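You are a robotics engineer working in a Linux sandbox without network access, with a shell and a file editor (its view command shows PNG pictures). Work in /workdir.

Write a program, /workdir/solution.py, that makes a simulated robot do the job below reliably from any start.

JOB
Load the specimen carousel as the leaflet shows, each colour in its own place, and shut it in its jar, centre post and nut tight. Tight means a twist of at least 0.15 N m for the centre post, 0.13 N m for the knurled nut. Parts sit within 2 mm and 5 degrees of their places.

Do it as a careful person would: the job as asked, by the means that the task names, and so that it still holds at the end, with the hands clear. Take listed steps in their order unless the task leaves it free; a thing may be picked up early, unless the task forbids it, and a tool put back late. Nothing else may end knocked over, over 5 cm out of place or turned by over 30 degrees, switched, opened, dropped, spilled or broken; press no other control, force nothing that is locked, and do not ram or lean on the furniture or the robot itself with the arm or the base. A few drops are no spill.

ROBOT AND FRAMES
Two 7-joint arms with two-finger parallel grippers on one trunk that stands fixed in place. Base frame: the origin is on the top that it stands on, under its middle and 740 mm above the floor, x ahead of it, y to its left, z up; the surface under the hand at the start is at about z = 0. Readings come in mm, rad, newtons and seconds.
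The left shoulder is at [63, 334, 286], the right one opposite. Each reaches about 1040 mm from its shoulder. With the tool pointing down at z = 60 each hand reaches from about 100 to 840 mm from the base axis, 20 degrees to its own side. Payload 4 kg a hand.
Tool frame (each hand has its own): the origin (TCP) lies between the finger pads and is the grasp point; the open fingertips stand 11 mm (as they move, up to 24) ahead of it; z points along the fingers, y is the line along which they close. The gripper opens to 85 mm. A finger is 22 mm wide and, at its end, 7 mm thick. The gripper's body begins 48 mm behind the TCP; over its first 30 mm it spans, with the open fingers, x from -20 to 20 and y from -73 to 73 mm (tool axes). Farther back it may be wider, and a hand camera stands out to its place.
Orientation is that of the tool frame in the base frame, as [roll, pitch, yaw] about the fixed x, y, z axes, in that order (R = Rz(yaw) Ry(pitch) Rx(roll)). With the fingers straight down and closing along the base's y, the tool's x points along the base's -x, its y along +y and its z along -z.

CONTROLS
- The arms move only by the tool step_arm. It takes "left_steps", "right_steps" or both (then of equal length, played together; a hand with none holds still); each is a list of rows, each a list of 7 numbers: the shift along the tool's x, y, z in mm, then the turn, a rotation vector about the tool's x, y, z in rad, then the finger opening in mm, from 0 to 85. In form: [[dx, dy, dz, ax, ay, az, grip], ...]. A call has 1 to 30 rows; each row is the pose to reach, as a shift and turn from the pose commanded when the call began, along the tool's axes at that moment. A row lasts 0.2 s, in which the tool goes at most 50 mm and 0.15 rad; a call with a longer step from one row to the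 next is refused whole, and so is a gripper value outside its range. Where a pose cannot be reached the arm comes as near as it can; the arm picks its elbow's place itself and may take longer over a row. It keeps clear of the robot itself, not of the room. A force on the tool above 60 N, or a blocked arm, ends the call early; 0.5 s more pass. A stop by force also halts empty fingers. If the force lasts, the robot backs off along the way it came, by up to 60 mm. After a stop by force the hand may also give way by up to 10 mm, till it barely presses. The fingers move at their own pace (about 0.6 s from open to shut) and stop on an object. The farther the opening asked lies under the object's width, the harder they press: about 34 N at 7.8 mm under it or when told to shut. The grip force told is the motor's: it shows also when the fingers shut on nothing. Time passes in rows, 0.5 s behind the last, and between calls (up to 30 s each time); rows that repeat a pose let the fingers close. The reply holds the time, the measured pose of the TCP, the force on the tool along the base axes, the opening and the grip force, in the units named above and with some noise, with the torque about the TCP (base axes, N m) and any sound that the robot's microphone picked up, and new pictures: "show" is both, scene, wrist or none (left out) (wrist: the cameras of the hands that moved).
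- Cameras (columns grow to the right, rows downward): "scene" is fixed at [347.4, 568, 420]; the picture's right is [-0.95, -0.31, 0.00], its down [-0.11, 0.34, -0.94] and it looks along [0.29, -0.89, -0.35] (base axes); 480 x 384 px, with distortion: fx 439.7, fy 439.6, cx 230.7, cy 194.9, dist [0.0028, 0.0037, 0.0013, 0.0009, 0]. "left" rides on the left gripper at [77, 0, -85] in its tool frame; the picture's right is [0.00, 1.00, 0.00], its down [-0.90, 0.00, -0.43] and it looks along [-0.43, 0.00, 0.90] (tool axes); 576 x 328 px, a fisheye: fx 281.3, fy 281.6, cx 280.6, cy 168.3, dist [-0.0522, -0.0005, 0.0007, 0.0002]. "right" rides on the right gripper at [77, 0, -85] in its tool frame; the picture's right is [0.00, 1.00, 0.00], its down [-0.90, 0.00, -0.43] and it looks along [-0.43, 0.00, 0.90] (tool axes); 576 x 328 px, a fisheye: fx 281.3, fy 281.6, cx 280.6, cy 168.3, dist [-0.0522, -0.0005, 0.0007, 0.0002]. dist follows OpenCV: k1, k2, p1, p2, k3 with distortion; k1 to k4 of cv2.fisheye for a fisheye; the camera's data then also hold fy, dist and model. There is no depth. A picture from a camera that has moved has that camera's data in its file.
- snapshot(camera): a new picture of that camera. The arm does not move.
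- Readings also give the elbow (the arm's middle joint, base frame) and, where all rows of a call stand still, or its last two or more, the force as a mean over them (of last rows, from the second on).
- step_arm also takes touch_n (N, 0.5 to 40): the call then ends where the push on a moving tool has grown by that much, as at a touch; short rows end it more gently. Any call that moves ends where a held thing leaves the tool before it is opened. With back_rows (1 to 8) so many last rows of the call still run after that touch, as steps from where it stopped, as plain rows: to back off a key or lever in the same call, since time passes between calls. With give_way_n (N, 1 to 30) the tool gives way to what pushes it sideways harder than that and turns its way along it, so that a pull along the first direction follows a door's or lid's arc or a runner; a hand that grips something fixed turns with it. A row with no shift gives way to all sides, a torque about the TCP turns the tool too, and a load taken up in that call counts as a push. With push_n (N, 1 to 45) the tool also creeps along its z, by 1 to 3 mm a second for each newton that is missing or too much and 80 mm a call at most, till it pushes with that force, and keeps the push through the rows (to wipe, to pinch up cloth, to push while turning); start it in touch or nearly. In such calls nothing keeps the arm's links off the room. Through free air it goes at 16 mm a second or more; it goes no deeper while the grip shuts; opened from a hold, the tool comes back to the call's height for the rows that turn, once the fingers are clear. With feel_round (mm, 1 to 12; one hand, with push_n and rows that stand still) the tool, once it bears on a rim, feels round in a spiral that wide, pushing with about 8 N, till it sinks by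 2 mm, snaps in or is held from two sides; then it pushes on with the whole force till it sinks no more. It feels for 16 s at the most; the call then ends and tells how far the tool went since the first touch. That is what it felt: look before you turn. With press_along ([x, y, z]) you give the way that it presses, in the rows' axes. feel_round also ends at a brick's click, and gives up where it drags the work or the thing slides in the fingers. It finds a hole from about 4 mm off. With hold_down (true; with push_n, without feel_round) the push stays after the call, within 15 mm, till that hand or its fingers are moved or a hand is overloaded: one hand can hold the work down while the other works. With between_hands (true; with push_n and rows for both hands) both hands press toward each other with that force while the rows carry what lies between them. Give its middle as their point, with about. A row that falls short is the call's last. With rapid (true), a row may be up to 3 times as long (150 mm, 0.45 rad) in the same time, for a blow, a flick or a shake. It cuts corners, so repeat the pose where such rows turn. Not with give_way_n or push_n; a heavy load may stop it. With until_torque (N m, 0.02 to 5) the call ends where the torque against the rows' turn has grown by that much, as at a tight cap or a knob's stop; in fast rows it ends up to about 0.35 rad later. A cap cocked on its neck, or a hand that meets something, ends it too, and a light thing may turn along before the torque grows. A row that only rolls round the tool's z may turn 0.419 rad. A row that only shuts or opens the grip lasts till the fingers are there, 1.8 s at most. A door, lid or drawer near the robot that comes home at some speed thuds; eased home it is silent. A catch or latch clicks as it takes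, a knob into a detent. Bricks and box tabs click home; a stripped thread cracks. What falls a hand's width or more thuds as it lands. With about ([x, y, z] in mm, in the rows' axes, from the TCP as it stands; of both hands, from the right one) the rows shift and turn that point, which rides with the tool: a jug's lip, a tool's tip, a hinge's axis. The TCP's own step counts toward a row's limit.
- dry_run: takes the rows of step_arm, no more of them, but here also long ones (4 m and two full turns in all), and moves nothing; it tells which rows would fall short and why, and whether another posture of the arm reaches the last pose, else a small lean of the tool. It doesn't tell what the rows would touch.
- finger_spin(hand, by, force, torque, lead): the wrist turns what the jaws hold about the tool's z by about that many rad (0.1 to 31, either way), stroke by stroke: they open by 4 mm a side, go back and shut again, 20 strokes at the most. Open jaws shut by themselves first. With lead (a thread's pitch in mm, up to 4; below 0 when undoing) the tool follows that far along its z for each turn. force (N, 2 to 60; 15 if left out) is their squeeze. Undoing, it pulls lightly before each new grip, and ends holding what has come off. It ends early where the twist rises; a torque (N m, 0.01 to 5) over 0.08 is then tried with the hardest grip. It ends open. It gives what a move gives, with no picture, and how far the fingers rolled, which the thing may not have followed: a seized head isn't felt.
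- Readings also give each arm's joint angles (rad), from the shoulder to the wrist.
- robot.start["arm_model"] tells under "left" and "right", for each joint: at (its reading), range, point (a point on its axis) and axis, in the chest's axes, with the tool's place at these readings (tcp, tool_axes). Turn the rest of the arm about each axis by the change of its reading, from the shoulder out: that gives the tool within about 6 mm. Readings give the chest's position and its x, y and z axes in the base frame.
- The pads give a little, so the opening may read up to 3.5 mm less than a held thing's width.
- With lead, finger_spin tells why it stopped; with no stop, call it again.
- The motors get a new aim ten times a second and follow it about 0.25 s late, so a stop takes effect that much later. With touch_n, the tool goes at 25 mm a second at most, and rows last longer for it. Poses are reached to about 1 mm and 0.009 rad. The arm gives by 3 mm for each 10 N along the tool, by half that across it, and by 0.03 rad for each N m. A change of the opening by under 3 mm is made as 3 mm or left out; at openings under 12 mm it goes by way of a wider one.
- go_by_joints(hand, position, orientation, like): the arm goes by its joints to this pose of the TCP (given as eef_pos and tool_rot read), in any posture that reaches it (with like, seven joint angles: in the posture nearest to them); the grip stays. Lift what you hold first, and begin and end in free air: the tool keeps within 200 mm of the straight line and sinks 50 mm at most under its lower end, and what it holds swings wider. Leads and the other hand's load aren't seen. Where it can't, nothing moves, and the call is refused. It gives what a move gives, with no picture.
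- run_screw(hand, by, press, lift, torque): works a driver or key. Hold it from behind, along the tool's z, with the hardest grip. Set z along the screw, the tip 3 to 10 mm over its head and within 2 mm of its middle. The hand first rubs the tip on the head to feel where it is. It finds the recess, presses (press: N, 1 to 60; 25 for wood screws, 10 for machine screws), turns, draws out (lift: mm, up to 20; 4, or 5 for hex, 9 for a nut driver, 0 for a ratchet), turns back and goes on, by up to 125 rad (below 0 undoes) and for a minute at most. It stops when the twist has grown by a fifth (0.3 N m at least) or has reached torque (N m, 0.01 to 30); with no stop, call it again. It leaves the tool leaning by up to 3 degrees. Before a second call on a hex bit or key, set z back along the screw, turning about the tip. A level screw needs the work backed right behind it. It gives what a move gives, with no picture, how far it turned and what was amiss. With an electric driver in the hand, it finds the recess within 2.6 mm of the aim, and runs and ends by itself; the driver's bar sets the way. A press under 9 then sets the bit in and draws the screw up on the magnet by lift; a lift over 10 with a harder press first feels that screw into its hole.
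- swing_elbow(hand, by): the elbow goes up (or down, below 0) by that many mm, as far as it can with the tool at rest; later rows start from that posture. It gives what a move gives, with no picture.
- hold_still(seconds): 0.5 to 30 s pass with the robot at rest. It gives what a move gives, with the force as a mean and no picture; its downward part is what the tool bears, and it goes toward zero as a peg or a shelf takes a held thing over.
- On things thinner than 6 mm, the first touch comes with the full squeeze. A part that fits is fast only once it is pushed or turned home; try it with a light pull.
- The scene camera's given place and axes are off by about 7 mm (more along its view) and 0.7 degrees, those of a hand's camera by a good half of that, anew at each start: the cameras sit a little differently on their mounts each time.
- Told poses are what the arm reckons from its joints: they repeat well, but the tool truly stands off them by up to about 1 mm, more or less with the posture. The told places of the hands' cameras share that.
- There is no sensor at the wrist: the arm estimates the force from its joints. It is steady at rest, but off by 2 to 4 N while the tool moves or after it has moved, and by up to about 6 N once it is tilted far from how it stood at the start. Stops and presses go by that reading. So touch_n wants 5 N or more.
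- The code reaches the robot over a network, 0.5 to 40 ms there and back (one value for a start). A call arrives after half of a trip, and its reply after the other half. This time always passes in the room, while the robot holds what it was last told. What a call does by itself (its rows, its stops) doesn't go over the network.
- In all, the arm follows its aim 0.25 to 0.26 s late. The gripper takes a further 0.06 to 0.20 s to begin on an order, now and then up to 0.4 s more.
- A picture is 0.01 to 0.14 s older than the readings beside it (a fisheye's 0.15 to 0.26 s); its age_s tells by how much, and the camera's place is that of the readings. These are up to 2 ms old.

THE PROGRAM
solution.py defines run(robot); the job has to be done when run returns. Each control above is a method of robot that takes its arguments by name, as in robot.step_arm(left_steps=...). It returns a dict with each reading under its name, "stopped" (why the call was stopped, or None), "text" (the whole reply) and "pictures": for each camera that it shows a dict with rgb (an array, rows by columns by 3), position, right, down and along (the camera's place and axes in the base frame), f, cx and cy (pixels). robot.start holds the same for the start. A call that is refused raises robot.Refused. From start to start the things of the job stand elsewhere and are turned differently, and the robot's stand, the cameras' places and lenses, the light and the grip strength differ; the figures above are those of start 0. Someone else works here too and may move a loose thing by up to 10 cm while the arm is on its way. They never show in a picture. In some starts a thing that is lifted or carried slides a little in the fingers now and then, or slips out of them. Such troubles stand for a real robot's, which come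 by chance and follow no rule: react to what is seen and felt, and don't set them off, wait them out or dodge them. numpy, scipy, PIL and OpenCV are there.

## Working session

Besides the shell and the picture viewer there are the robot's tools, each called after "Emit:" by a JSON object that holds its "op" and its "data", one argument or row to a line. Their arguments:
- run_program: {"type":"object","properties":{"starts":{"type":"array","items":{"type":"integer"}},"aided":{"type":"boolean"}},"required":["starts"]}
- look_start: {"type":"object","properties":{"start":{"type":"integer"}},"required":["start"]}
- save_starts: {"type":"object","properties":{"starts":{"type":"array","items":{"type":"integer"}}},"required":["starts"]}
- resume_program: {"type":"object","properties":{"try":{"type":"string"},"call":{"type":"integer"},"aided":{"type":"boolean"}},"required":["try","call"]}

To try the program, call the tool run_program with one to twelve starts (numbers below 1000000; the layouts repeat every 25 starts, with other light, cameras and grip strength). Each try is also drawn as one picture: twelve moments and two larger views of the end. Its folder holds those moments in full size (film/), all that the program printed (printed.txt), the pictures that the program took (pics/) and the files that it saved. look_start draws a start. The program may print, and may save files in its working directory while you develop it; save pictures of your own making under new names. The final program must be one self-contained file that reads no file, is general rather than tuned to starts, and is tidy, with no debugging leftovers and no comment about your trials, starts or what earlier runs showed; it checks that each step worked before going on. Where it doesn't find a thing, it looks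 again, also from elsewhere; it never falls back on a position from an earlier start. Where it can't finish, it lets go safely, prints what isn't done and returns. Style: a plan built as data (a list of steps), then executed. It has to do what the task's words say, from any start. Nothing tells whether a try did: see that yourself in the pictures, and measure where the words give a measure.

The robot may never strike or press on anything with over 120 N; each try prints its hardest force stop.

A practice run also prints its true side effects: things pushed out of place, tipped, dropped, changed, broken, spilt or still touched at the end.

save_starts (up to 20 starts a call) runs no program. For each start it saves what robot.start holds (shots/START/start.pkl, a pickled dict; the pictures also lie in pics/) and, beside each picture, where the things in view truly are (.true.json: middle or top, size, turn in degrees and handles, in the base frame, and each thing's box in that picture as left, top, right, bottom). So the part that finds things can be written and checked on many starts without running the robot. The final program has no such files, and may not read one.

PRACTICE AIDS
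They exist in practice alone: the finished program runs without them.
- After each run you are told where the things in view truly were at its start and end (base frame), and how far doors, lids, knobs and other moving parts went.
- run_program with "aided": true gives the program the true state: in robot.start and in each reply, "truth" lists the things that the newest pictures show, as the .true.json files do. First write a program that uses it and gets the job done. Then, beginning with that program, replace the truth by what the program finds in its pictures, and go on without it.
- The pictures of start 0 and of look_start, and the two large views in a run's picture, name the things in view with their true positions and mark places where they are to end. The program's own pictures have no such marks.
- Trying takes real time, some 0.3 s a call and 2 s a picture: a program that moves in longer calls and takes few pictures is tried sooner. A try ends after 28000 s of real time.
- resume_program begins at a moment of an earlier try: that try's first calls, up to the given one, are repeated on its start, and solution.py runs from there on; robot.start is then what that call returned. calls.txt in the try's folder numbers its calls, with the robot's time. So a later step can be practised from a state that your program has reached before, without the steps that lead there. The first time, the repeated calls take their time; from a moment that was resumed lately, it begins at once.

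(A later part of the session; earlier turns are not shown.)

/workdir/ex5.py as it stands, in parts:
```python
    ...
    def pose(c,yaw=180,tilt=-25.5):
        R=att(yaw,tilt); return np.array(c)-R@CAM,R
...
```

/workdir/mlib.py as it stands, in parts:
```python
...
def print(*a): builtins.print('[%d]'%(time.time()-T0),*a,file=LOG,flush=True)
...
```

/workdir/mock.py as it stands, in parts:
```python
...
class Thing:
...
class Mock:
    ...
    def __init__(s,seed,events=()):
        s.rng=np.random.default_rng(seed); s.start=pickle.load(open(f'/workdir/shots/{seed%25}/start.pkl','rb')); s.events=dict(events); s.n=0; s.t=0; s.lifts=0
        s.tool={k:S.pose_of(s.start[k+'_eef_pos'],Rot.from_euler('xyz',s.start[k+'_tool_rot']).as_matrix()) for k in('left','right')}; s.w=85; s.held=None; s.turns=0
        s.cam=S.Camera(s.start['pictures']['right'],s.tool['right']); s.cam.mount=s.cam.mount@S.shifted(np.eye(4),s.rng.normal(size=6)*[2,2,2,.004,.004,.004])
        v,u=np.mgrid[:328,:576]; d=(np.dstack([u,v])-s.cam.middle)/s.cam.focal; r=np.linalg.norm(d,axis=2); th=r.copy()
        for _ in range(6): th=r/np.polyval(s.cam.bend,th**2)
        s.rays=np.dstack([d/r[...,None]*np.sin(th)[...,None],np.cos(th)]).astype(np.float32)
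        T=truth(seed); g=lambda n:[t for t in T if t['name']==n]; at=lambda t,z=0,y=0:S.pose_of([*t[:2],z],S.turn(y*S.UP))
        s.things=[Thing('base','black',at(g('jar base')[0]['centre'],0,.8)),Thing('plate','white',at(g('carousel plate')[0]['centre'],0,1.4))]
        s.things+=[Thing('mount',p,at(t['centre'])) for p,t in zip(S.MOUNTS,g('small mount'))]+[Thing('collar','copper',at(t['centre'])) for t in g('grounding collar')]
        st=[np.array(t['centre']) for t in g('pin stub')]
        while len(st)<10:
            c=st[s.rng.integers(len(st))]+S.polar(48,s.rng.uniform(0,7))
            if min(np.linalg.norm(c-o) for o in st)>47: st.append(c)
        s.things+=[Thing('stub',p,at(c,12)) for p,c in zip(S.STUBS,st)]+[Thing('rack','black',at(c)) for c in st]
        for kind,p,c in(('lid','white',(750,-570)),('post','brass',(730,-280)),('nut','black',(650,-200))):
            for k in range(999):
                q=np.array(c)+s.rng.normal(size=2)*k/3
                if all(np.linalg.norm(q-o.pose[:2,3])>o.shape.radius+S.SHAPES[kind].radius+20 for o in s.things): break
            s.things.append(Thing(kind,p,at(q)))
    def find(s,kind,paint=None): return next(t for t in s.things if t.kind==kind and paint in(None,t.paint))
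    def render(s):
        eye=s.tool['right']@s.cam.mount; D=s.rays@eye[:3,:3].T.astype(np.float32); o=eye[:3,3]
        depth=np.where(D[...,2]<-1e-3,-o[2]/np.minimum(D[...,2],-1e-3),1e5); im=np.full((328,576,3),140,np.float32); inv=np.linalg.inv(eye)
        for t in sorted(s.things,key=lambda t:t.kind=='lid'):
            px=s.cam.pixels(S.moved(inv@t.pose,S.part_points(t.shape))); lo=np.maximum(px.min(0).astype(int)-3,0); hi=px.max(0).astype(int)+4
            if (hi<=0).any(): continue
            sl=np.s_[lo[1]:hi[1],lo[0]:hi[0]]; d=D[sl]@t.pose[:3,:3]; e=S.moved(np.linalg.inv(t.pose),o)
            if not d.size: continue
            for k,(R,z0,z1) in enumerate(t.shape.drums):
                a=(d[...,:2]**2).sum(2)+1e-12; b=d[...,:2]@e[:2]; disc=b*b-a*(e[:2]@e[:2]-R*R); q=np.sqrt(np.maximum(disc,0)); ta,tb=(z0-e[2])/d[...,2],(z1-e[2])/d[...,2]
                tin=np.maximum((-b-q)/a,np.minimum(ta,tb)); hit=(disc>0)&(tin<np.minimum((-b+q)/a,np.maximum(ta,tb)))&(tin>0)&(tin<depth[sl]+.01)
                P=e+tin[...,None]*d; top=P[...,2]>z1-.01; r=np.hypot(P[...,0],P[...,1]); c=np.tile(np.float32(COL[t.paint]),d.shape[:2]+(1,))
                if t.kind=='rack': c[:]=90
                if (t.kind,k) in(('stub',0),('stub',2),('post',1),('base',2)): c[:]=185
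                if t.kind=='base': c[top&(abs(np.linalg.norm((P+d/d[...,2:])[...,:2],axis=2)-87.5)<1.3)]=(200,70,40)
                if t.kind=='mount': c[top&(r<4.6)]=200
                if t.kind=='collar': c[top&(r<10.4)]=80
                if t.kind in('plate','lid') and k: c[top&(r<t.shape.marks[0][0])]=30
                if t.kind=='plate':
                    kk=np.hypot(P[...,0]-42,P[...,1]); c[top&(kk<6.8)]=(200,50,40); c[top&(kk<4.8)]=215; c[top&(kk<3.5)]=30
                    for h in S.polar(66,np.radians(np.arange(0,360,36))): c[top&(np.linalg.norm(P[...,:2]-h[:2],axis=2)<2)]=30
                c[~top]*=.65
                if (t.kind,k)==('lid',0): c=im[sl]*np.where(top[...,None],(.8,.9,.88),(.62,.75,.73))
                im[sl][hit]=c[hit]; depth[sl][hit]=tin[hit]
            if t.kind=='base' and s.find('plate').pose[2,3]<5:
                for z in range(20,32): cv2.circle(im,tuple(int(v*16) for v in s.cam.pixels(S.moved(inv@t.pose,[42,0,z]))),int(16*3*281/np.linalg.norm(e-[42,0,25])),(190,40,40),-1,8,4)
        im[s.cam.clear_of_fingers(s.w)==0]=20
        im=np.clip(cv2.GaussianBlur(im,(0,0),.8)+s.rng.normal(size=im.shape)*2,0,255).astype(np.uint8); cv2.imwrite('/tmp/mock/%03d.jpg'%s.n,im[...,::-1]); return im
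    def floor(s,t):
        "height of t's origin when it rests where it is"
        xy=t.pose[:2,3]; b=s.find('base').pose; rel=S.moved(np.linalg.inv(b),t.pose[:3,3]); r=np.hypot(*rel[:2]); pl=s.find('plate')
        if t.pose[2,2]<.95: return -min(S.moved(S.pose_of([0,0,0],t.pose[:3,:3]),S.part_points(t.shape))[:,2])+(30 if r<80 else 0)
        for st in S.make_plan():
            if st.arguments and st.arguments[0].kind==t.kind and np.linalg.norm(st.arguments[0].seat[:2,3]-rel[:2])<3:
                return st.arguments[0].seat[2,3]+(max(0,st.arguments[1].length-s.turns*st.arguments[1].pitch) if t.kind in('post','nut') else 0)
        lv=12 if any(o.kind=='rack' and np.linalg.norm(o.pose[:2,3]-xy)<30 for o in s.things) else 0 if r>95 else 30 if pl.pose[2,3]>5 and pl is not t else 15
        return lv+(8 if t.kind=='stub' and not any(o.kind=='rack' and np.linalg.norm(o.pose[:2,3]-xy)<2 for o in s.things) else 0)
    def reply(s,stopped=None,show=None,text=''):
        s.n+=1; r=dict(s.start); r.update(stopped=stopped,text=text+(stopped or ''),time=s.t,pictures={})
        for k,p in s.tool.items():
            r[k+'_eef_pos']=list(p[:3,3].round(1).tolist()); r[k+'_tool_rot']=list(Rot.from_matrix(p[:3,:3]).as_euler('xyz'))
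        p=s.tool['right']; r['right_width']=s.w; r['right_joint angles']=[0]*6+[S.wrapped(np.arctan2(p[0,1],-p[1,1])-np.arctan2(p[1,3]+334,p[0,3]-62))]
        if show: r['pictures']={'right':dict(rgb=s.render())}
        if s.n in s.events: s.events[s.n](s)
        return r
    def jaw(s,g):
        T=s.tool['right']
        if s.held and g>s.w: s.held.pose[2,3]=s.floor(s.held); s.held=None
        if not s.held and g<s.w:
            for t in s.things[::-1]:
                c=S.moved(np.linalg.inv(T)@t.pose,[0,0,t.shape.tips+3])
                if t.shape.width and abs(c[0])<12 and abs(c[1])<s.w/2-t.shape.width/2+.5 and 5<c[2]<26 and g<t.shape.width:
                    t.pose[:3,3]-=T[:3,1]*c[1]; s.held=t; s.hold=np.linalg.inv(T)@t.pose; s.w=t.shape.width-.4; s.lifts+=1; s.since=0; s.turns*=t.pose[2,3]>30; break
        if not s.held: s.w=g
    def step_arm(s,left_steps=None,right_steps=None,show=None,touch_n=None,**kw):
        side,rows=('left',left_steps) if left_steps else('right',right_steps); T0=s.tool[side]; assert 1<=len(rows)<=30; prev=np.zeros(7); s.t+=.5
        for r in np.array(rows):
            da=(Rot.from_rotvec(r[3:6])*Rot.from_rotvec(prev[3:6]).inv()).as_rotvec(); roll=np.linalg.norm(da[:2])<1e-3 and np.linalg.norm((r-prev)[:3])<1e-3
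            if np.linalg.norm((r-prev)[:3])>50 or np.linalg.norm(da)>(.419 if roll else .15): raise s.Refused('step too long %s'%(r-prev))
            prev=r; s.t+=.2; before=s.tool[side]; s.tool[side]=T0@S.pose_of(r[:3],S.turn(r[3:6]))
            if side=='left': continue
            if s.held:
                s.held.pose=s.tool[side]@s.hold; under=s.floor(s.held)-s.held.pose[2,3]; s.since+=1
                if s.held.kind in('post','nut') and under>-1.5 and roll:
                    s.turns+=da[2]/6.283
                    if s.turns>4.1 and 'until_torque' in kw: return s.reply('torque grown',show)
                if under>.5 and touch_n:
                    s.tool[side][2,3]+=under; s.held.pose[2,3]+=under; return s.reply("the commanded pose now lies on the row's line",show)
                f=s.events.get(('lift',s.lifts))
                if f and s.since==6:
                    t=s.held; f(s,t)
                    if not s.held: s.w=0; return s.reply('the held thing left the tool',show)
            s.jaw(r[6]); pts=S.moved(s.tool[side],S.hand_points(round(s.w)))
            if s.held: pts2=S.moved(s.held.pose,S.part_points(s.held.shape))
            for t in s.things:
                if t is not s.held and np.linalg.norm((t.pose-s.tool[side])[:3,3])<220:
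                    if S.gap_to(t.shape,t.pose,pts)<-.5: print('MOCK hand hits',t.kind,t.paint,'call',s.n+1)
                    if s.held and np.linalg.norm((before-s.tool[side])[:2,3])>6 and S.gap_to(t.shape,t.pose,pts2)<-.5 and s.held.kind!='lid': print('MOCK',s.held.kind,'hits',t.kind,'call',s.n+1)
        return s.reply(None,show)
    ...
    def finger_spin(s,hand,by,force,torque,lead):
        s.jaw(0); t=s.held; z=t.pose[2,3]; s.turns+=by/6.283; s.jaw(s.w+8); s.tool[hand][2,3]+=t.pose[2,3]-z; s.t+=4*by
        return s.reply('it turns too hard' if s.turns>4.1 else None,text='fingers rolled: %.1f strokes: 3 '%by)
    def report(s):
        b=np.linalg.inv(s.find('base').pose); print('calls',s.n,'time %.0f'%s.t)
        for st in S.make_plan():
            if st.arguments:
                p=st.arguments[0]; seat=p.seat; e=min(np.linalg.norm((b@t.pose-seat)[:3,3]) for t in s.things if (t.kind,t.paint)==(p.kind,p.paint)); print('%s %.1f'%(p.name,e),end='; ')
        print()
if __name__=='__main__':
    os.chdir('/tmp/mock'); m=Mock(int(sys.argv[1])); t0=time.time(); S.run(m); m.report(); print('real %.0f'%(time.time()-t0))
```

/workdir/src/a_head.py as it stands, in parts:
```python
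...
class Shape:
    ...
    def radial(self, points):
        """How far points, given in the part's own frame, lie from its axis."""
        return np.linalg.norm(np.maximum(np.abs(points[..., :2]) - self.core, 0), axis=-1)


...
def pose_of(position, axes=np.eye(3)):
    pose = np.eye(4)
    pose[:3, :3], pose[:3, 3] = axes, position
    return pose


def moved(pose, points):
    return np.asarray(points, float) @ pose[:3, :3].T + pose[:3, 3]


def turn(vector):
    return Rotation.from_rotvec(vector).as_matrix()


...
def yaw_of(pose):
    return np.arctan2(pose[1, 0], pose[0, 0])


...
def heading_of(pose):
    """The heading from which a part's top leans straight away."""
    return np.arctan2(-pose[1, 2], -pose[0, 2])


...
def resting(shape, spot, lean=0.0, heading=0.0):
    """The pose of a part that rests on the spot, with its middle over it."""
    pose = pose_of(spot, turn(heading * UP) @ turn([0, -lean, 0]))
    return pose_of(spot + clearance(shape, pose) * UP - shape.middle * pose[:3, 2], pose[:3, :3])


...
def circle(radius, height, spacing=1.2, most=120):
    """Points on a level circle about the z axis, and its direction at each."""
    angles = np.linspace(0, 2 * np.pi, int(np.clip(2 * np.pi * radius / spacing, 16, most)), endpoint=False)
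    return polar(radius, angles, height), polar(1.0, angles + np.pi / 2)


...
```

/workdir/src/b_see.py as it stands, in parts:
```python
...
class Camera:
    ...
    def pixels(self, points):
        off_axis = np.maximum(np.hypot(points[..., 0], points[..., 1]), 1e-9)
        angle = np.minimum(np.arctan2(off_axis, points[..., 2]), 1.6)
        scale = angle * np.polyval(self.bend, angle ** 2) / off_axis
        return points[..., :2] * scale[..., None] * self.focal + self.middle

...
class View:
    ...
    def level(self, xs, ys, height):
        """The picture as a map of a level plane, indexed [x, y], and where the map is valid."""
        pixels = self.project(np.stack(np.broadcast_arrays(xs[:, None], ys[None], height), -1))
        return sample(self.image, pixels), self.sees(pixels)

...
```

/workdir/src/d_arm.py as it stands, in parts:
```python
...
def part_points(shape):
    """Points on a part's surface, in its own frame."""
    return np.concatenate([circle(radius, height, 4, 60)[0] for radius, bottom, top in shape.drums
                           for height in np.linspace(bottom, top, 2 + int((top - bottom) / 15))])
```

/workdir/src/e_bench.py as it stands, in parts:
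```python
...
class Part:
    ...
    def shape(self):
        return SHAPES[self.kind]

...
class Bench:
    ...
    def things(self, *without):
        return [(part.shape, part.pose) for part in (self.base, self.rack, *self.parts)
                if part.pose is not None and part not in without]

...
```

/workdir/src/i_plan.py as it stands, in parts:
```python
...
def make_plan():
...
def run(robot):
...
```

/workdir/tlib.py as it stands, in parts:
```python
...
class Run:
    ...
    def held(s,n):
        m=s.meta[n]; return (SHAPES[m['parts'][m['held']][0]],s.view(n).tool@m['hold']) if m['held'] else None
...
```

```bash
cd /workdir; python3 - <<'EOF'
m=open('mock.py').read()
a=m.index("        st=[np.array(t['centre']) for t in g('pin stub')]"); b=m.index("        for kind,p,c in(('lid'")
m=m[:a]+'''        rc=np.mean([t['centre'] for t in g('pin stub')],0); rack=at(rc,0,s.rng.uniform(-.4,.4)+np.pi/2*(seed%2)*0+ (lambda P:np.arctan2(*np.linalg.svd(P-P.mean(0))[2][0,::-1]))(np.array([t['centre'][:2] for t in g('pin stub')])))
        s.holes=np.array([(x,y,12) for x in(-96,-48,0,48,96) for y in(-24,24)],float)
        s.things+=[Thing('stub',p,S.pose_of(c)) for p,c in zip(S.STUBS,S.moved(rack,s.rng.permutation(s.holes)))]+[Thing('rack','black',rack)]
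'''+m[b:]
m=m.replace("""            px=s.cam.pixels(S.moved(inv@t.pose,S.part_points(t.shape)));""","""            px=s.cam.pixels(S.moved(inv@t.pose,S.part_points(t.shape) if t.kind!='rack' else np.array([(x,y,z) for x in np.linspace(-120,120,9) for y in(-45,0,45) for z in(0,12)])));""")
m=m.replace("""                P=e+tin[...,None]*d;""","""                if t.kind=='rack':
                    t1,t2=(np.array([-120,-45,0])-e)/d,(np.array([120,45,12])-e)/d; tin=np.minimum(t1,t2).max(2); hit=(tin<np.maximum(t1,t2).min(2))&(tin>0)&(tin<depth[sl]+.01)
                P=e+tin[...,None]*d;""")
m=m.replace("""                if t.kind=='collar': c[top&(r<10.4)]=80
""","""                if t.kind=='collar': c[top&(r<10.4)]=80; c[(P[...,2]<z0+.01)&(r<13)]=80
                if t.kind=='nut': c[(P[...,2]<z0+.01)&(r<3)]=120
""")
m=m.replace("                c[~top]*=.65\n","                c[~top&(P[...,2]>z0+.01)]*=.65\n")
a=m.index("    def floor(s,t):"); b=m.index("    def reply(s")
m=m[:a]+'''    def level(s,t):
        c=S.moved(t.pose,t.shape.middle*S.UP); r=np.hypot(*(c-s.find('base').pose[:3,3])[:2]); pl=s.find('plate'); rk=s.find('rack')
        if rk.shape.radial(S.moved(np.linalg.inv(rk.pose),c))<2: return 12
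        return 0 if r>95 else 30 if pl.pose[2,3]>5 and pl is not t and r<80 else 15
    def floor(s,t):
        "height of t's origin when it rests where it is"
        b=s.find('base').pose; rel=S.moved(np.linalg.inv(b),t.pose[:3,3])
        if t.pose[2,2]<.98: return s.level(t)-min(S.moved(S.pose_of([0,0,0],t.pose[:3,:3]),S.part_points(t.shape))[:,2])
        for st in S.make_plan():
            if st.arguments and st.arguments[0].kind==t.kind and np.linalg.norm(st.arguments[0].seat[:2,3]-rel[:2])<3:
                return st.arguments[0].seat[2,3]+(max(0,st.arguments[1].length-s.turns*st.arguments[1].pitch) if t.kind in('post','nut') else 0)
        inhole=np.linalg.norm(S.moved(s.find('rack').pose,s.holes)[:,:2]-t.pose[:2,3],axis=1).min()<2
        return s.level(t)+(8 if t.kind=='stub' and not inhole else 0)
    def settle(s,t):
        lean=np.degrees(np.arccos(np.clip(t.pose[2,2],-1,1))); c=S.moved(t.pose,t.shape.middle*S.UP)
        rest=0 if lean<11 and (t.kind!='stub' or s.floor(t) in(12,30)) else min(t.shape.rests,key=lambda r:abs(r-lean))
        print('MOCK release',t.kind,t.paint,'lean %.0f -> %d'%(lean,rest),'fall %.1f'%(t.pose[2,3]-s.floor(t)),c.round()) if rest or lean>3 else 0
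        if rest: t.pose=S.resting(t.shape,np.r_[c[:2],s.level(t)],np.radians(rest),S.heading_of(t.pose))
        else: t.pose=S.pose_of(t.pose[:3,3],S.turn(S.yaw_of(t.pose)*S.UP)); t.pose[2,3]=s.floor(t)
'''+m[b:]
a=m.index("    def jaw(s,g):"); b=m.index("    def step_arm(")
m=m[:a]+'''    def jaw(s,g):
        T=s.tool['right']
        if s.held and g>s.w: s.settle(s.held); s.held=None
        if not s.held and g<s.w:
            for t in s.things[::-1]:
                if not t.shape.width or np.linalg.norm((t.pose-T)[:3,3])>120: continue
                P=S.moved(np.linalg.inv(T)@t.pose,np.concatenate([S.circle(r,h,.5)[0] for r,a,b in t.shape.drums for h in np.linspace(a,b,12)])); P=P[(abs(P[:,0])<11)&(P[:,2]<24.3)&(P[:,2]>-14)]
                if len(P) and abs(P[:,1]).max()<s.w/2+.5 and g<np.ptp(P[:,1]):
                    t.pose[:3,3]-=T[:3,1]*(P[:,1].max()+P[:,1].min())/2; s.held=t; s.hold=np.linalg.inv(T)@t.pose; s.w=np.ptp(P[:,1])-.4; s.lifts+=1; s.since=0; s.turns*=t.pose[2,3]>30; break
        if not s.held: s.w=g
'''+m[b:]
m=m.replace("if f and s.since==6:","f=f or s.events.get(('kind',s.held.kind,s.held.paint)) \n                if f and s.since==6:\n                    s.events.pop(('kind',s.held.kind,s.held.paint),0)")
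m=m.replace("""        return s.reply('it turns too hard' if s.turns>4.1 else None,""","""        return s.reply('it turns too hard, or the strokes slip, at about 0.20 N m' if s.turns>(3.9 if t.kind=='post' else 7.1) else None,""")
m=m[:m.index("if __name__=='__main__':")]+'''def drop(lean,where=None,heading=None):
    def f(s,t):
        spot=np.r_[(where(s) if where else t.pose[:3,3]+s.rng.normal(size=3)*30)[:2],0]; t.pose=S.pose_of(spot); spot[2]=s.level(t)
        t.pose=S.resting(t.shape,spot,np.radians(lean),s.rng.uniform(0,7) if heading is None else heading(s)); s.held=None; print('MOCK drop',t.kind,t.paint,lean,spot.round())
    return f
def shove(kind,paint,shift,angle=0):
    def f(s):
        t=s.find(kind,paint); M=S.pose_of(t.pose[:3,3]+np.r_[shift,0],S.turn(angle*S.UP))@S.pose_of(-t.pose[:3,3])
        for o in s.things:
            if o is t or (o is not s.held and o.pose[2,3]>5 and t.shape.radial(S.moved(np.linalg.inv(t.pose),o.pose[:3,3]))<t.shape.drums[0][0] and kind in('rack','base') and o.kind!=kind): o._new=M@o.pose
        for o in s.things: o.pose=o.__dict__.pop('_new',o.pose)
        print('MOCK shove',kind,shift)
    return f
rk=lambda x,y:(lambda s:S.moved(s.find('rack').pose,[x,y,0])); bs=lambda x,y:(lambda s:s.find('base').pose[:3,3]+(x,y,0))
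SCEN={'none':({},None),
 'stubs':({('kind','stub','yellow'):drop(180,bs(-20,170)),('kind','stub','black'):drop(97,bs(20,130)),('kind','stub','orange'):drop(47,bs(-60,150)),('kind','stub','blue'):drop(97,bs(0,66)),('kind','stub','white'):drop(180,bs(0,106))},('plate','stub')),
 'edge':({('kind','stub','yellow'):drop(97,rk(0,55),lambda s:S.yaw_of(s.find('rack').pose)),('kind','stub','black'):drop(97,rk(30,-56),lambda s:S.yaw_of(s.find('rack').pose)+.8),('kind','stub','orange'):drop(180,rk(24,0)),('kind','stub','blue'):drop(47,rk(-72,0))},('plate','stub')),
 'parts':({('kind','post','brass'):drop(90,bs(150,90)),('kind','mount','black'):drop(90,bs(170,40)),('kind','mount','red'):drop(180,bs(130,120)),('kind','collar','copper'):drop(180,bs(140,60))},('plate','post','mount','collar')),
 'top':({('kind','nut','black'):drop(180,bs(140,80)),('kind','lid','white'):drop(0,bs(210,-180)),('kind','plate','white'):drop(0,bs(-170,150))},('plate','post','lid','nut')),
 'moves':({17:shove('base',None,(70,50),.4),42:shove('rack',None,(40,60),.3)},('plate','stub')),
}
if __name__=='__main__':
    name=sys.argv[2] if len(sys.argv)>2 else 'none'; D='/tmp/mock/'+name; os.makedirs(D,exist_ok=True); os.chdir(D); ev,kinds=SCEN[name]
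    if kinds: S.choose=lambda s,job,plan:[st for st in plan if not st.arguments or st.arguments[0].kind in kinds]
    m=Mock(int(sys.argv[1]),ev); t0=time.time(); S.run(m); m.report(); print('real %.0f'%(time.time()-t0))
'''
m=m.replace("cv2.imwrite('/tmp/mock/%03d.jpg'%s.n","cv2.imwrite('%03d.jpg'%s.n")
open('mock.py','w').write(m)
EOF
timeout 550 python3 mock.py 1 2>&1 | tail -30
```

```text
The carousel is loaded and shut in its jar.
calls 193 time 748
plate 0.1; centre post 0.1; black mount 0.1; red mount 0.0; green mount 0.1; black mount's collar 0.1; red mount's collar 0.1; green mount's collar 0.1; yellow stub 1.2; black stub 1.2; orange stub 1.2; blue stub 1.1; white stub 1.2; red stub 1.2; teal stub 1.3; pink stub 1.1; green stub 1.2; purple stub 1.2; lid 0.0; knurled nut 0.0; 
real 26
```

```bash
cd /workdir; (timeout 550 python3 mock.py 2 stubs > /tmp/o1.txt 2>&1 &  timeout 550 python3 mock.py 3 parts > /tmp/o2.txt 2>&1; wait); cut -c1-260 /tmp/o1.txt | tail -40; echo; cut -c1-260 /tmp/o2.txt | tail -40
```

```text
MOCK drop stub yellow 180 [ 537. -187.    0.]
put the yellow stub in its place: the yellow stub slipped out of the fingers
MOCK release stub yellow lean 102 -> 97 fall -0.0 [ 557. -177.    9.]
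MOCK release stub yellow lean 46 -> 47 fall 0.0 [ 555. -178.    8.]
MOCK release stub yellow lean 47 -> 47 fall 0.0 [ 554. -179.    8.]
MOCK drop stub black 97 [ 577. -227.    0.]
put the black stub in its place: the black stub slipped out of the fingers
MOCK hand hits lid white call 243
MOCK hand hits lid white call 243
put the black stub in its place: the black stub is nowhere to be seen
Not done: put the black stub in its place; put the orange stub in its place; put the blue stub in its place; put the white stub in its place; put the red stub in its place; put the teal stub in its place; put the pink stub in its place; put the green stub in i
calls 252 time 528
plate 0.0; centre post 195.1; black mount 298.8; red mount 197.2; green mount 394.5; black mount's collar 205.2; red mount's collar 170.3; green mount's collar 228.3; yellow stub 1.7; black stub 88.6; orange stub 279.4; blue stub 342.8; white stub 313.3; red s
real 291

MOCK drop post brass 90 [ 705. -246.    0.]
screw the centre post tight: the centre post slipped out of the fingers
MOCK release post brass lean 90 -> 90 fall 0.0 [ 702. -256.   10.]
MOCK drop mount black 90 [ 725. -296.    0.]
put the black mount in its place: the black mount slipped out of the fingers
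MOCK release mount black lean 90 -> 90 fall -0.0 [ 735. -306.   12.]
MOCK release mount black lean 6 -> 0 fall 0.0 [ 705. -306.    9.]
MOCK drop mount red 180 [ 685. -216.    0.]
put the red mount in its place: the red mount slipped out of the fingers
MOCK release mount red lean 96 -> 90 fall -0.0 [ 675. -276.   13.]
MOCK release mount red lean 6 -> 0 fall 0.0 [ 705. -276.    9.]
MOCK drop collar copper 180 [ 695. -276.    0.]
put the black mount's collar in its place: the black mount's collar slipped out of the fingers
MOCK release collar copper lean 90 -> 90 fall 0.0 [ 695. -276.   15.]
MOCK release collar copper lean 6 -> 0 fall 0.0 [ 705. -276.    5.]
The carousel is loaded and shut in its jar.
calls 195 time 521
plate 0.0; centre post 0.1; black mount 0.1; red mount 0.1; green mount 0.1; black mount's collar 0.1; red mount's collar 0.1; green mount's collar 0.0; yellow stub 242.7; black stub 227.3; orange stub 291.1; blue stub 232.7; white stub 404.3; red stub 446.4; 
real 53
```

```bash
cd /workdir; grep -v "^\[[0-9]*\]   #" /tmp/mock/stubs/log.txt | cut -c1-220 | sed -n '20,75p'; echo ....; grep -v "^\[[0-9]*\]   #" /tmp/mock/parts/log.txt | cut -c1-220 | sed -n '28,60p'
```

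```text
[12] spot red stub 0.86 [ 518. -134.   12.]
[12] spot purple stub 0.85 [422.  33.  12.]
[12] spot white stub 0.84 [494. -92.  12.]
[12] spot pink stub 0.78 [463.  57.  12.]
[12] spot black stub 0.78 [ 560. -109.   12.]
[13] spot teal stub 0.95 [535. -68.  12.]
[13] spot green stub 0.93 [446.  -9.  12.]
[13] spot orange stub 0.92 [470. -50.  12.]
[13] spot blue stub 0.91 [512. -26.  12.]
[13] spot yellow stub 0.86 [487.  15.  12.]
[13] spot purple stub 0.86 [422.  33.  12.]
[13] spot red stub 0.85 [ 518. -134.   12.]
[13] spot white stub 0.84 [494. -92.  12.]
[13] spot black stub 0.78 [ 560. -109.   12.]
[13] spot pink stub 0.77 [463.  57.  12.]
[13] rack (490.659912109375, -38.46617126464844) (48.45085525512695, 192.25112915039062) 30.220338821411133
[13] === STEP put the plate in its place
[13] grasp plate [ 320.85 -126.02   36.28    0.16    0.  ] width 22.0 opening 34.0
[13] measure plate shift [0.13 0.02 0.  ] share 1.00 paint 1.00
[13] grasp plate [ 320.98 -126.     36.28    0.85    0.  ] width 22.0 opening 34.0
[13] measure plate shift [ 0.05 -0.07  0.  ] share 1.00 paint 1.00
[13] hold plate [ 0.04  0.   36.3 ] shift [-0.02 -0.01 -0.  ] 0.89 free [-0.01 -0.01 -0.01] [-0.    0.04  0.  ] 0.89
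[13] yaw in hand -0.0
[13] carousel [ 557.03 -356.99   -0.02] 45.8 shift [-0.    0.02 -0.02] share 1.00
[13] hole None
[13] lower plate [-0.01  0.01  0.02] comp [ 0.02 -0.01]
[13] left plate [-0.02 -0.03  0.  ] share 0.81
[13] === STEP put the yellow stub in its place
[14] grasp yellow stub [487.39  15.13  37.96   0.69   0.  ] width 18.0 opening 30.0
[14] measure yellow stub shift [ 0.18 -0.13  0.  ] share 0.92 paint 1.00
[14] TROUBLE the yellow stub slipped out of the fingers
[14] === STEP put the yellow stub in its place
[18] seems yellow stub 0.75 [ 537.04 -187.16    0.  ] -1.00
[19] close [('0.66', array([ 537., -187.,    0.]), '-1.00'), ('0.08', array([ 528., -165.,    0.]), '-1.00'), ('0.02', array([ 510., -212.,    0.]), '-1.00'), ('0.00', array([ 517., -159.,   12.]), '-1.00')]
[19] grasp yellow stub [ 545.76 -184.26   28.16    0.3    -0.31] width 18.0 opening 30.0
[20] measure yellow stub shift [-0.13 -0.02  0.  ] share 0.96 paint 1.00
[20] aside yellow stub [ 541.76 -188.78   22.84    0.66    1.05] rest 1.69
[20] lower yellow stub [-0.06 -0.02 -0.04] comp [-0.03  0.02]
[24] seems yellow stub 0.51 [ 740.85 -286.96   -0.02] 0.68
[25] close [('0.14', array([ 738., -289.,    0.]), '-0.12'), ('0.12', array([ 713., -261.,    0.]), '-1.00'), ('0.12', array([ 737., -289.,    0.]), '-0.12'), ('0.09', array([ 737., -298.,    0.]), '-1.00')]
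[25] seems yellow stub 0.50 [ 740.71 -287.04   -0.01] 0.68
[25] seems yellow stub 0.47 [ 740.23 -287.25   -0.01] -0.13
[25] seems yellow stub 0.44 [495.9  -95.94  20.  ] -1.00
[27] close [('0.23', array([494., -94.,  20.]), '-1.00'), ('0.03', array([ 467., -124.,    0.]), '-1.00'), ('0.00', array([466., -67.,  12.]), '-0.12'), ('0.00', array([466., -68.,  12.]), '-0.12')]
[27] seems yellow stub 0.41 [ 741.87 -287.09   -0.  ] -0.12
[27] seems yellow stub 0.36 [ 587.25 -327.37   30.  ] -1.00
[28] close [('0.24', array([ 584., -327.,   30.]), '-1.00'), ('0.13', array([ 610., -304.,   30.]), '-1.00'), ('0.13', array([ 613., -312.,   30.]), '-1.00'), ('0.09', array([ 601., -300.,   30.]), '-1.00')]
[32] seems yellow stub 0.24 [ 719.24 -269.58   12.  ] 1.00
[32] seems yellow stub 0.04 [ 583.28 -322.33   30.  ] -1.00
[32] seems yellow stub 0.01 [475.78 -50.33  19.99] -0.12
[32] seems yellow stub 0.01 [473.45 -48.81  19.99] 0.68
[32] seems yellow stub 0.01 [474.08 -49.1   20.01] 0.68
[32] seems yellow stub 0.01 [474.41 -51.5   20.01] -0.12
[36] seems yellow stub 0.32 [490.88 -91.09  20.  ] -1.00
[36] seems yellow stub 0.04 [ 577.88 -313.17   30.  ] -1.00
[36] seems yellow stub 0.01 [467.06 -56.71  20.  ] 0.68
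....
[13] spot purple stub 0.91 [435.  53.  12.]
[13] spot yellow stub 0.89 [467. -49.  12.]
[13] spot orange stub 0.85 [501. -17.  12.]
[13] spot white stub 0.81 [468.  19.  12.]
[13] spot pink stub 0.79 [434. -14.  12.]
[13] spot red stub 0.77 [400.  21.  12.]
[13] spot black stub 0.76 [535. -50.  12.]
[13] rack (484.1612548828125, -32.516502380371094) (48.81687927246094, 192.3414306640625) 43.36909103393555
[13] === STEP put the plate in its place
[13] grasp plate [ 319.82 -126.05   36.28    0.16    0.  ] width 22.0 opening 34.0
[13] measure plate shift [0.16 0.05 0.  ] share 1.00 paint 1.00
[13] grasp plate [ 319.98 -126.     36.28    0.86    0.  ] width 22.0 opening 34.0
[13] measure plate shift [0.02 0.   0.  ] share 1.00 paint 1.00
[13] hold plate [ 0.   0.  36.3] shift [-0.03 -0.02 -0.  ] 0.90 free [-0.03 -0.02 -0.02] [-0.   -0.03  0.  ] 0.90
[13] yaw in hand 0.0
[13] carousel [ 554.98 -335.95   -0.  ] 45.8 shift [-0.    0.07 -0.  ] share 1.00
[13] hole None
[13] lower plate [-0.01 -0.03  0.  ] comp [ 0.02 -0.04]
[13] left plate [-0.02 -0.03  0.  ] share 0.83
[13] === STEP screw the centre post tight
[13] grasp centre post [ 712.01 -287.36   29.39    0.07    0.  ] width 19.8 opening 31.8
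[13] measure centre post shift [-0.04 -0.01  0.  ] share 0.98 paint 1.00
[13] TROUBLE the centre post slipped out of the fingers
[13] === STEP screw the centre post tight
[16] seems centre post 1.11 [ 704.96 -246.03    0.  ] 0.01
[16] close [('1.19', array([ 705., -246.,   -0.]), '-0.00'), ('0.78', array([ 705., -246.,   -0.]), '-0.00'), ('0.32', array([ 705., -247.,    0.]), '1.00'), ('0.19', array([ 692., -238.,   -0.]), '-0.00')]
[16] grasp centre post [ 704.96 -246.03   28.18    1.29    0.  ] width 19.8 opening 31.8
[17] measure centre post shift [0.13 0.07 0.  ] share 0.98 paint 1.00
[18] aside centre post [ 702.02 -256.44   28.17    1.52    0.  ] rest 1.57
[18] lower centre post [-0.02  0.04  0.03] comp [0.02 0.04]
[21] seems centre post 1.19 [ 702.09 -256.46   -0.09] -0.00
[21] close [('1.20', array([ 702., -256.,   -0.]), '-0.00'), ('0.79', array([ 702., -256.,   -0.]), '-0.01'), ('0.39', array([ 702., -258.,    0.]), '1.00'), ('0.25', array([ 688., -252.,   -0.]), '-0.00')]
[21] grasp centre post [ 702.7  -243.64   28.09    1.52   -0.52] width 19.8 opening 31.8
```

```bash
cd /workdir; grep -n "#24[1-4] " /tmp/mock/stubs/log.txt | cut -c1-200; grep -n "spot lid\|^\[[0-9]*\] grasp\|aside" /tmp/mock/stubs/log.txt | cut -c1-200; grep -n "black stub" /tmp/mock/stubs/log.txt | head -20 | cut -c1-160
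```

```text
588:[279]   #241 step[7] {'show': 'wrist'} t=504.8 p=[580.0, -494.6, 75.1] rot=[3.142, -0.445, 0.0] F=[0.0, 0.0, 0.0] Tz=0.00 w=15.0/0 q=[0.  0.  0.  0.  0.  0.  0.3] 
589:[279]   #242 step[6] {'show': 'wrist'} t=506.5 p=[580.0, -401.7, 77.3] rot=[3.142, -0.445, 0.0] F=[0.0, 0.0, 0.0] Tz=0.00 w=15.0/0 q=[0.  0.  0.  0.  0.  0.  0.1] 
592:[281]   #243 step[9] {'show': 'wrist'} t=508.8 p=[786.0, -483.6, 78.2] rot=[3.142, -0.445, 0.0] F=[0.0, 0.0, 0.0] Tz=0.00 w=15.0/0 q=[0.  0.  0.  0.  0.  0.  0.2] 
593:[281]   #244 step[6] {'show': 'wrist'} t=510.5 p=[786.0, -390.7, 78.2] rot=[3.142, -0.445, -0.0] F=[0.0, 0.0, 0.0] Tz=0.00 w=15.0/0 q=[0.  0.  0.  0.  0.  0.  0.1] 
1:[0] === STEP move the left hand aside
16:[5] spot lid 0.98 [ 750. -570.    0.]
47:[13] grasp plate [ 320.85 -126.02   36.28    0.16    0.  ] width 22.0 opening 34.0
50:[13] grasp plate [ 320.98 -126.     36.28    0.85    0.  ] width 22.0 opening 34.0
66:[14] grasp yellow stub [487.39  15.13  37.96   0.69   0.  ] width 18.0 opening 30.0
81:[19] grasp yellow stub [ 545.76 -184.26   28.16    0.3    -0.31] width 18.0 opening 30.0
86:[20] aside yellow stub [ 541.76 -188.78   22.84    0.66    1.05] rest 1.69
153:[52] grasp yellow stub [ 560.19 -174.5    28.39    0.65    0.1 ] width 18.0 opening 30.0
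158:[65] aside yellow stub [ 545.49 -185.78   23.55    0.66    0.99] rest 0.82
170:[70] grasp yellow stub [ 555.1  -178.27   26.79    0.66    0.  ] width 18.0 opening 30.0
175:[72] aside yellow stub [ 553.64 -179.32   26.81    1.7     0.  ] rest 0.82
187:[77] grasp yellow stub [ 551.7  -167.04   28.03   -1.41    0.73] width 18.0 opening 30.0
202:[78] grasp black stub [ 559.98 -109.33   37.96    0.43    0.  ] width 18.0 opening 30.0
34:[12] spot black stub 0.78 [ 560. -109.   12.]
43:[13] spot black stub 0.78 [ 560. -109.   12.]
201:[78] === STEP put the black stub in its place
202:[78] grasp black stub [ 559.98 -109.33   37.96    0.43    0.  ] width 18.0 opening 30.0
204:[78] measure black stub shift [-0.39 -0.19  0.  ] share 0.87 paint 1.00
208:[78] TROUBLE the black stub slipped out of the fingers
209:[78] === STEP put the black stub in its place
213:[83] seems black stub 0.46 [ 496.38 -100.05   20.  ] -0.12
217:[85] seems black stub 0.40 [495.08 -98.7   20.  ] -1.00
218:[85] seems black stub 0.36 [ 517.18 -140.9    20.01] -0.12
222:[87] seems black stub 0.36 [ 495.18 -102.8    19.99] -0.12
223:[87] seems black stub 0.34 [514.84 -33.19  20.01] -0.12
227:[90] seems black stub 0.33 [470.61 -58.98  20.  ] -0.12
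233:[96] seems black stub 0.64 [449.41 -16.36  19.99] -0.12
237:[97] seems black stub 0.57 [469.26  44.84  19.99] -0.12
241:[99] seems black stub 0.56 [430.2   20.46  20.  ] -0.12
245:[101] seems black stub 0.53 [515.85 -34.15  20.  ] -0.12
246:[101] seems black stub 0.48 [469.8   43.71  19.99] -0.12
247:[101] seems black stub 0.47 [515.5  -34.03  20.01] -0.12
250:[105] seems black stub 0.34 [ 495.27 -394.8    30.  ] 0.68
```

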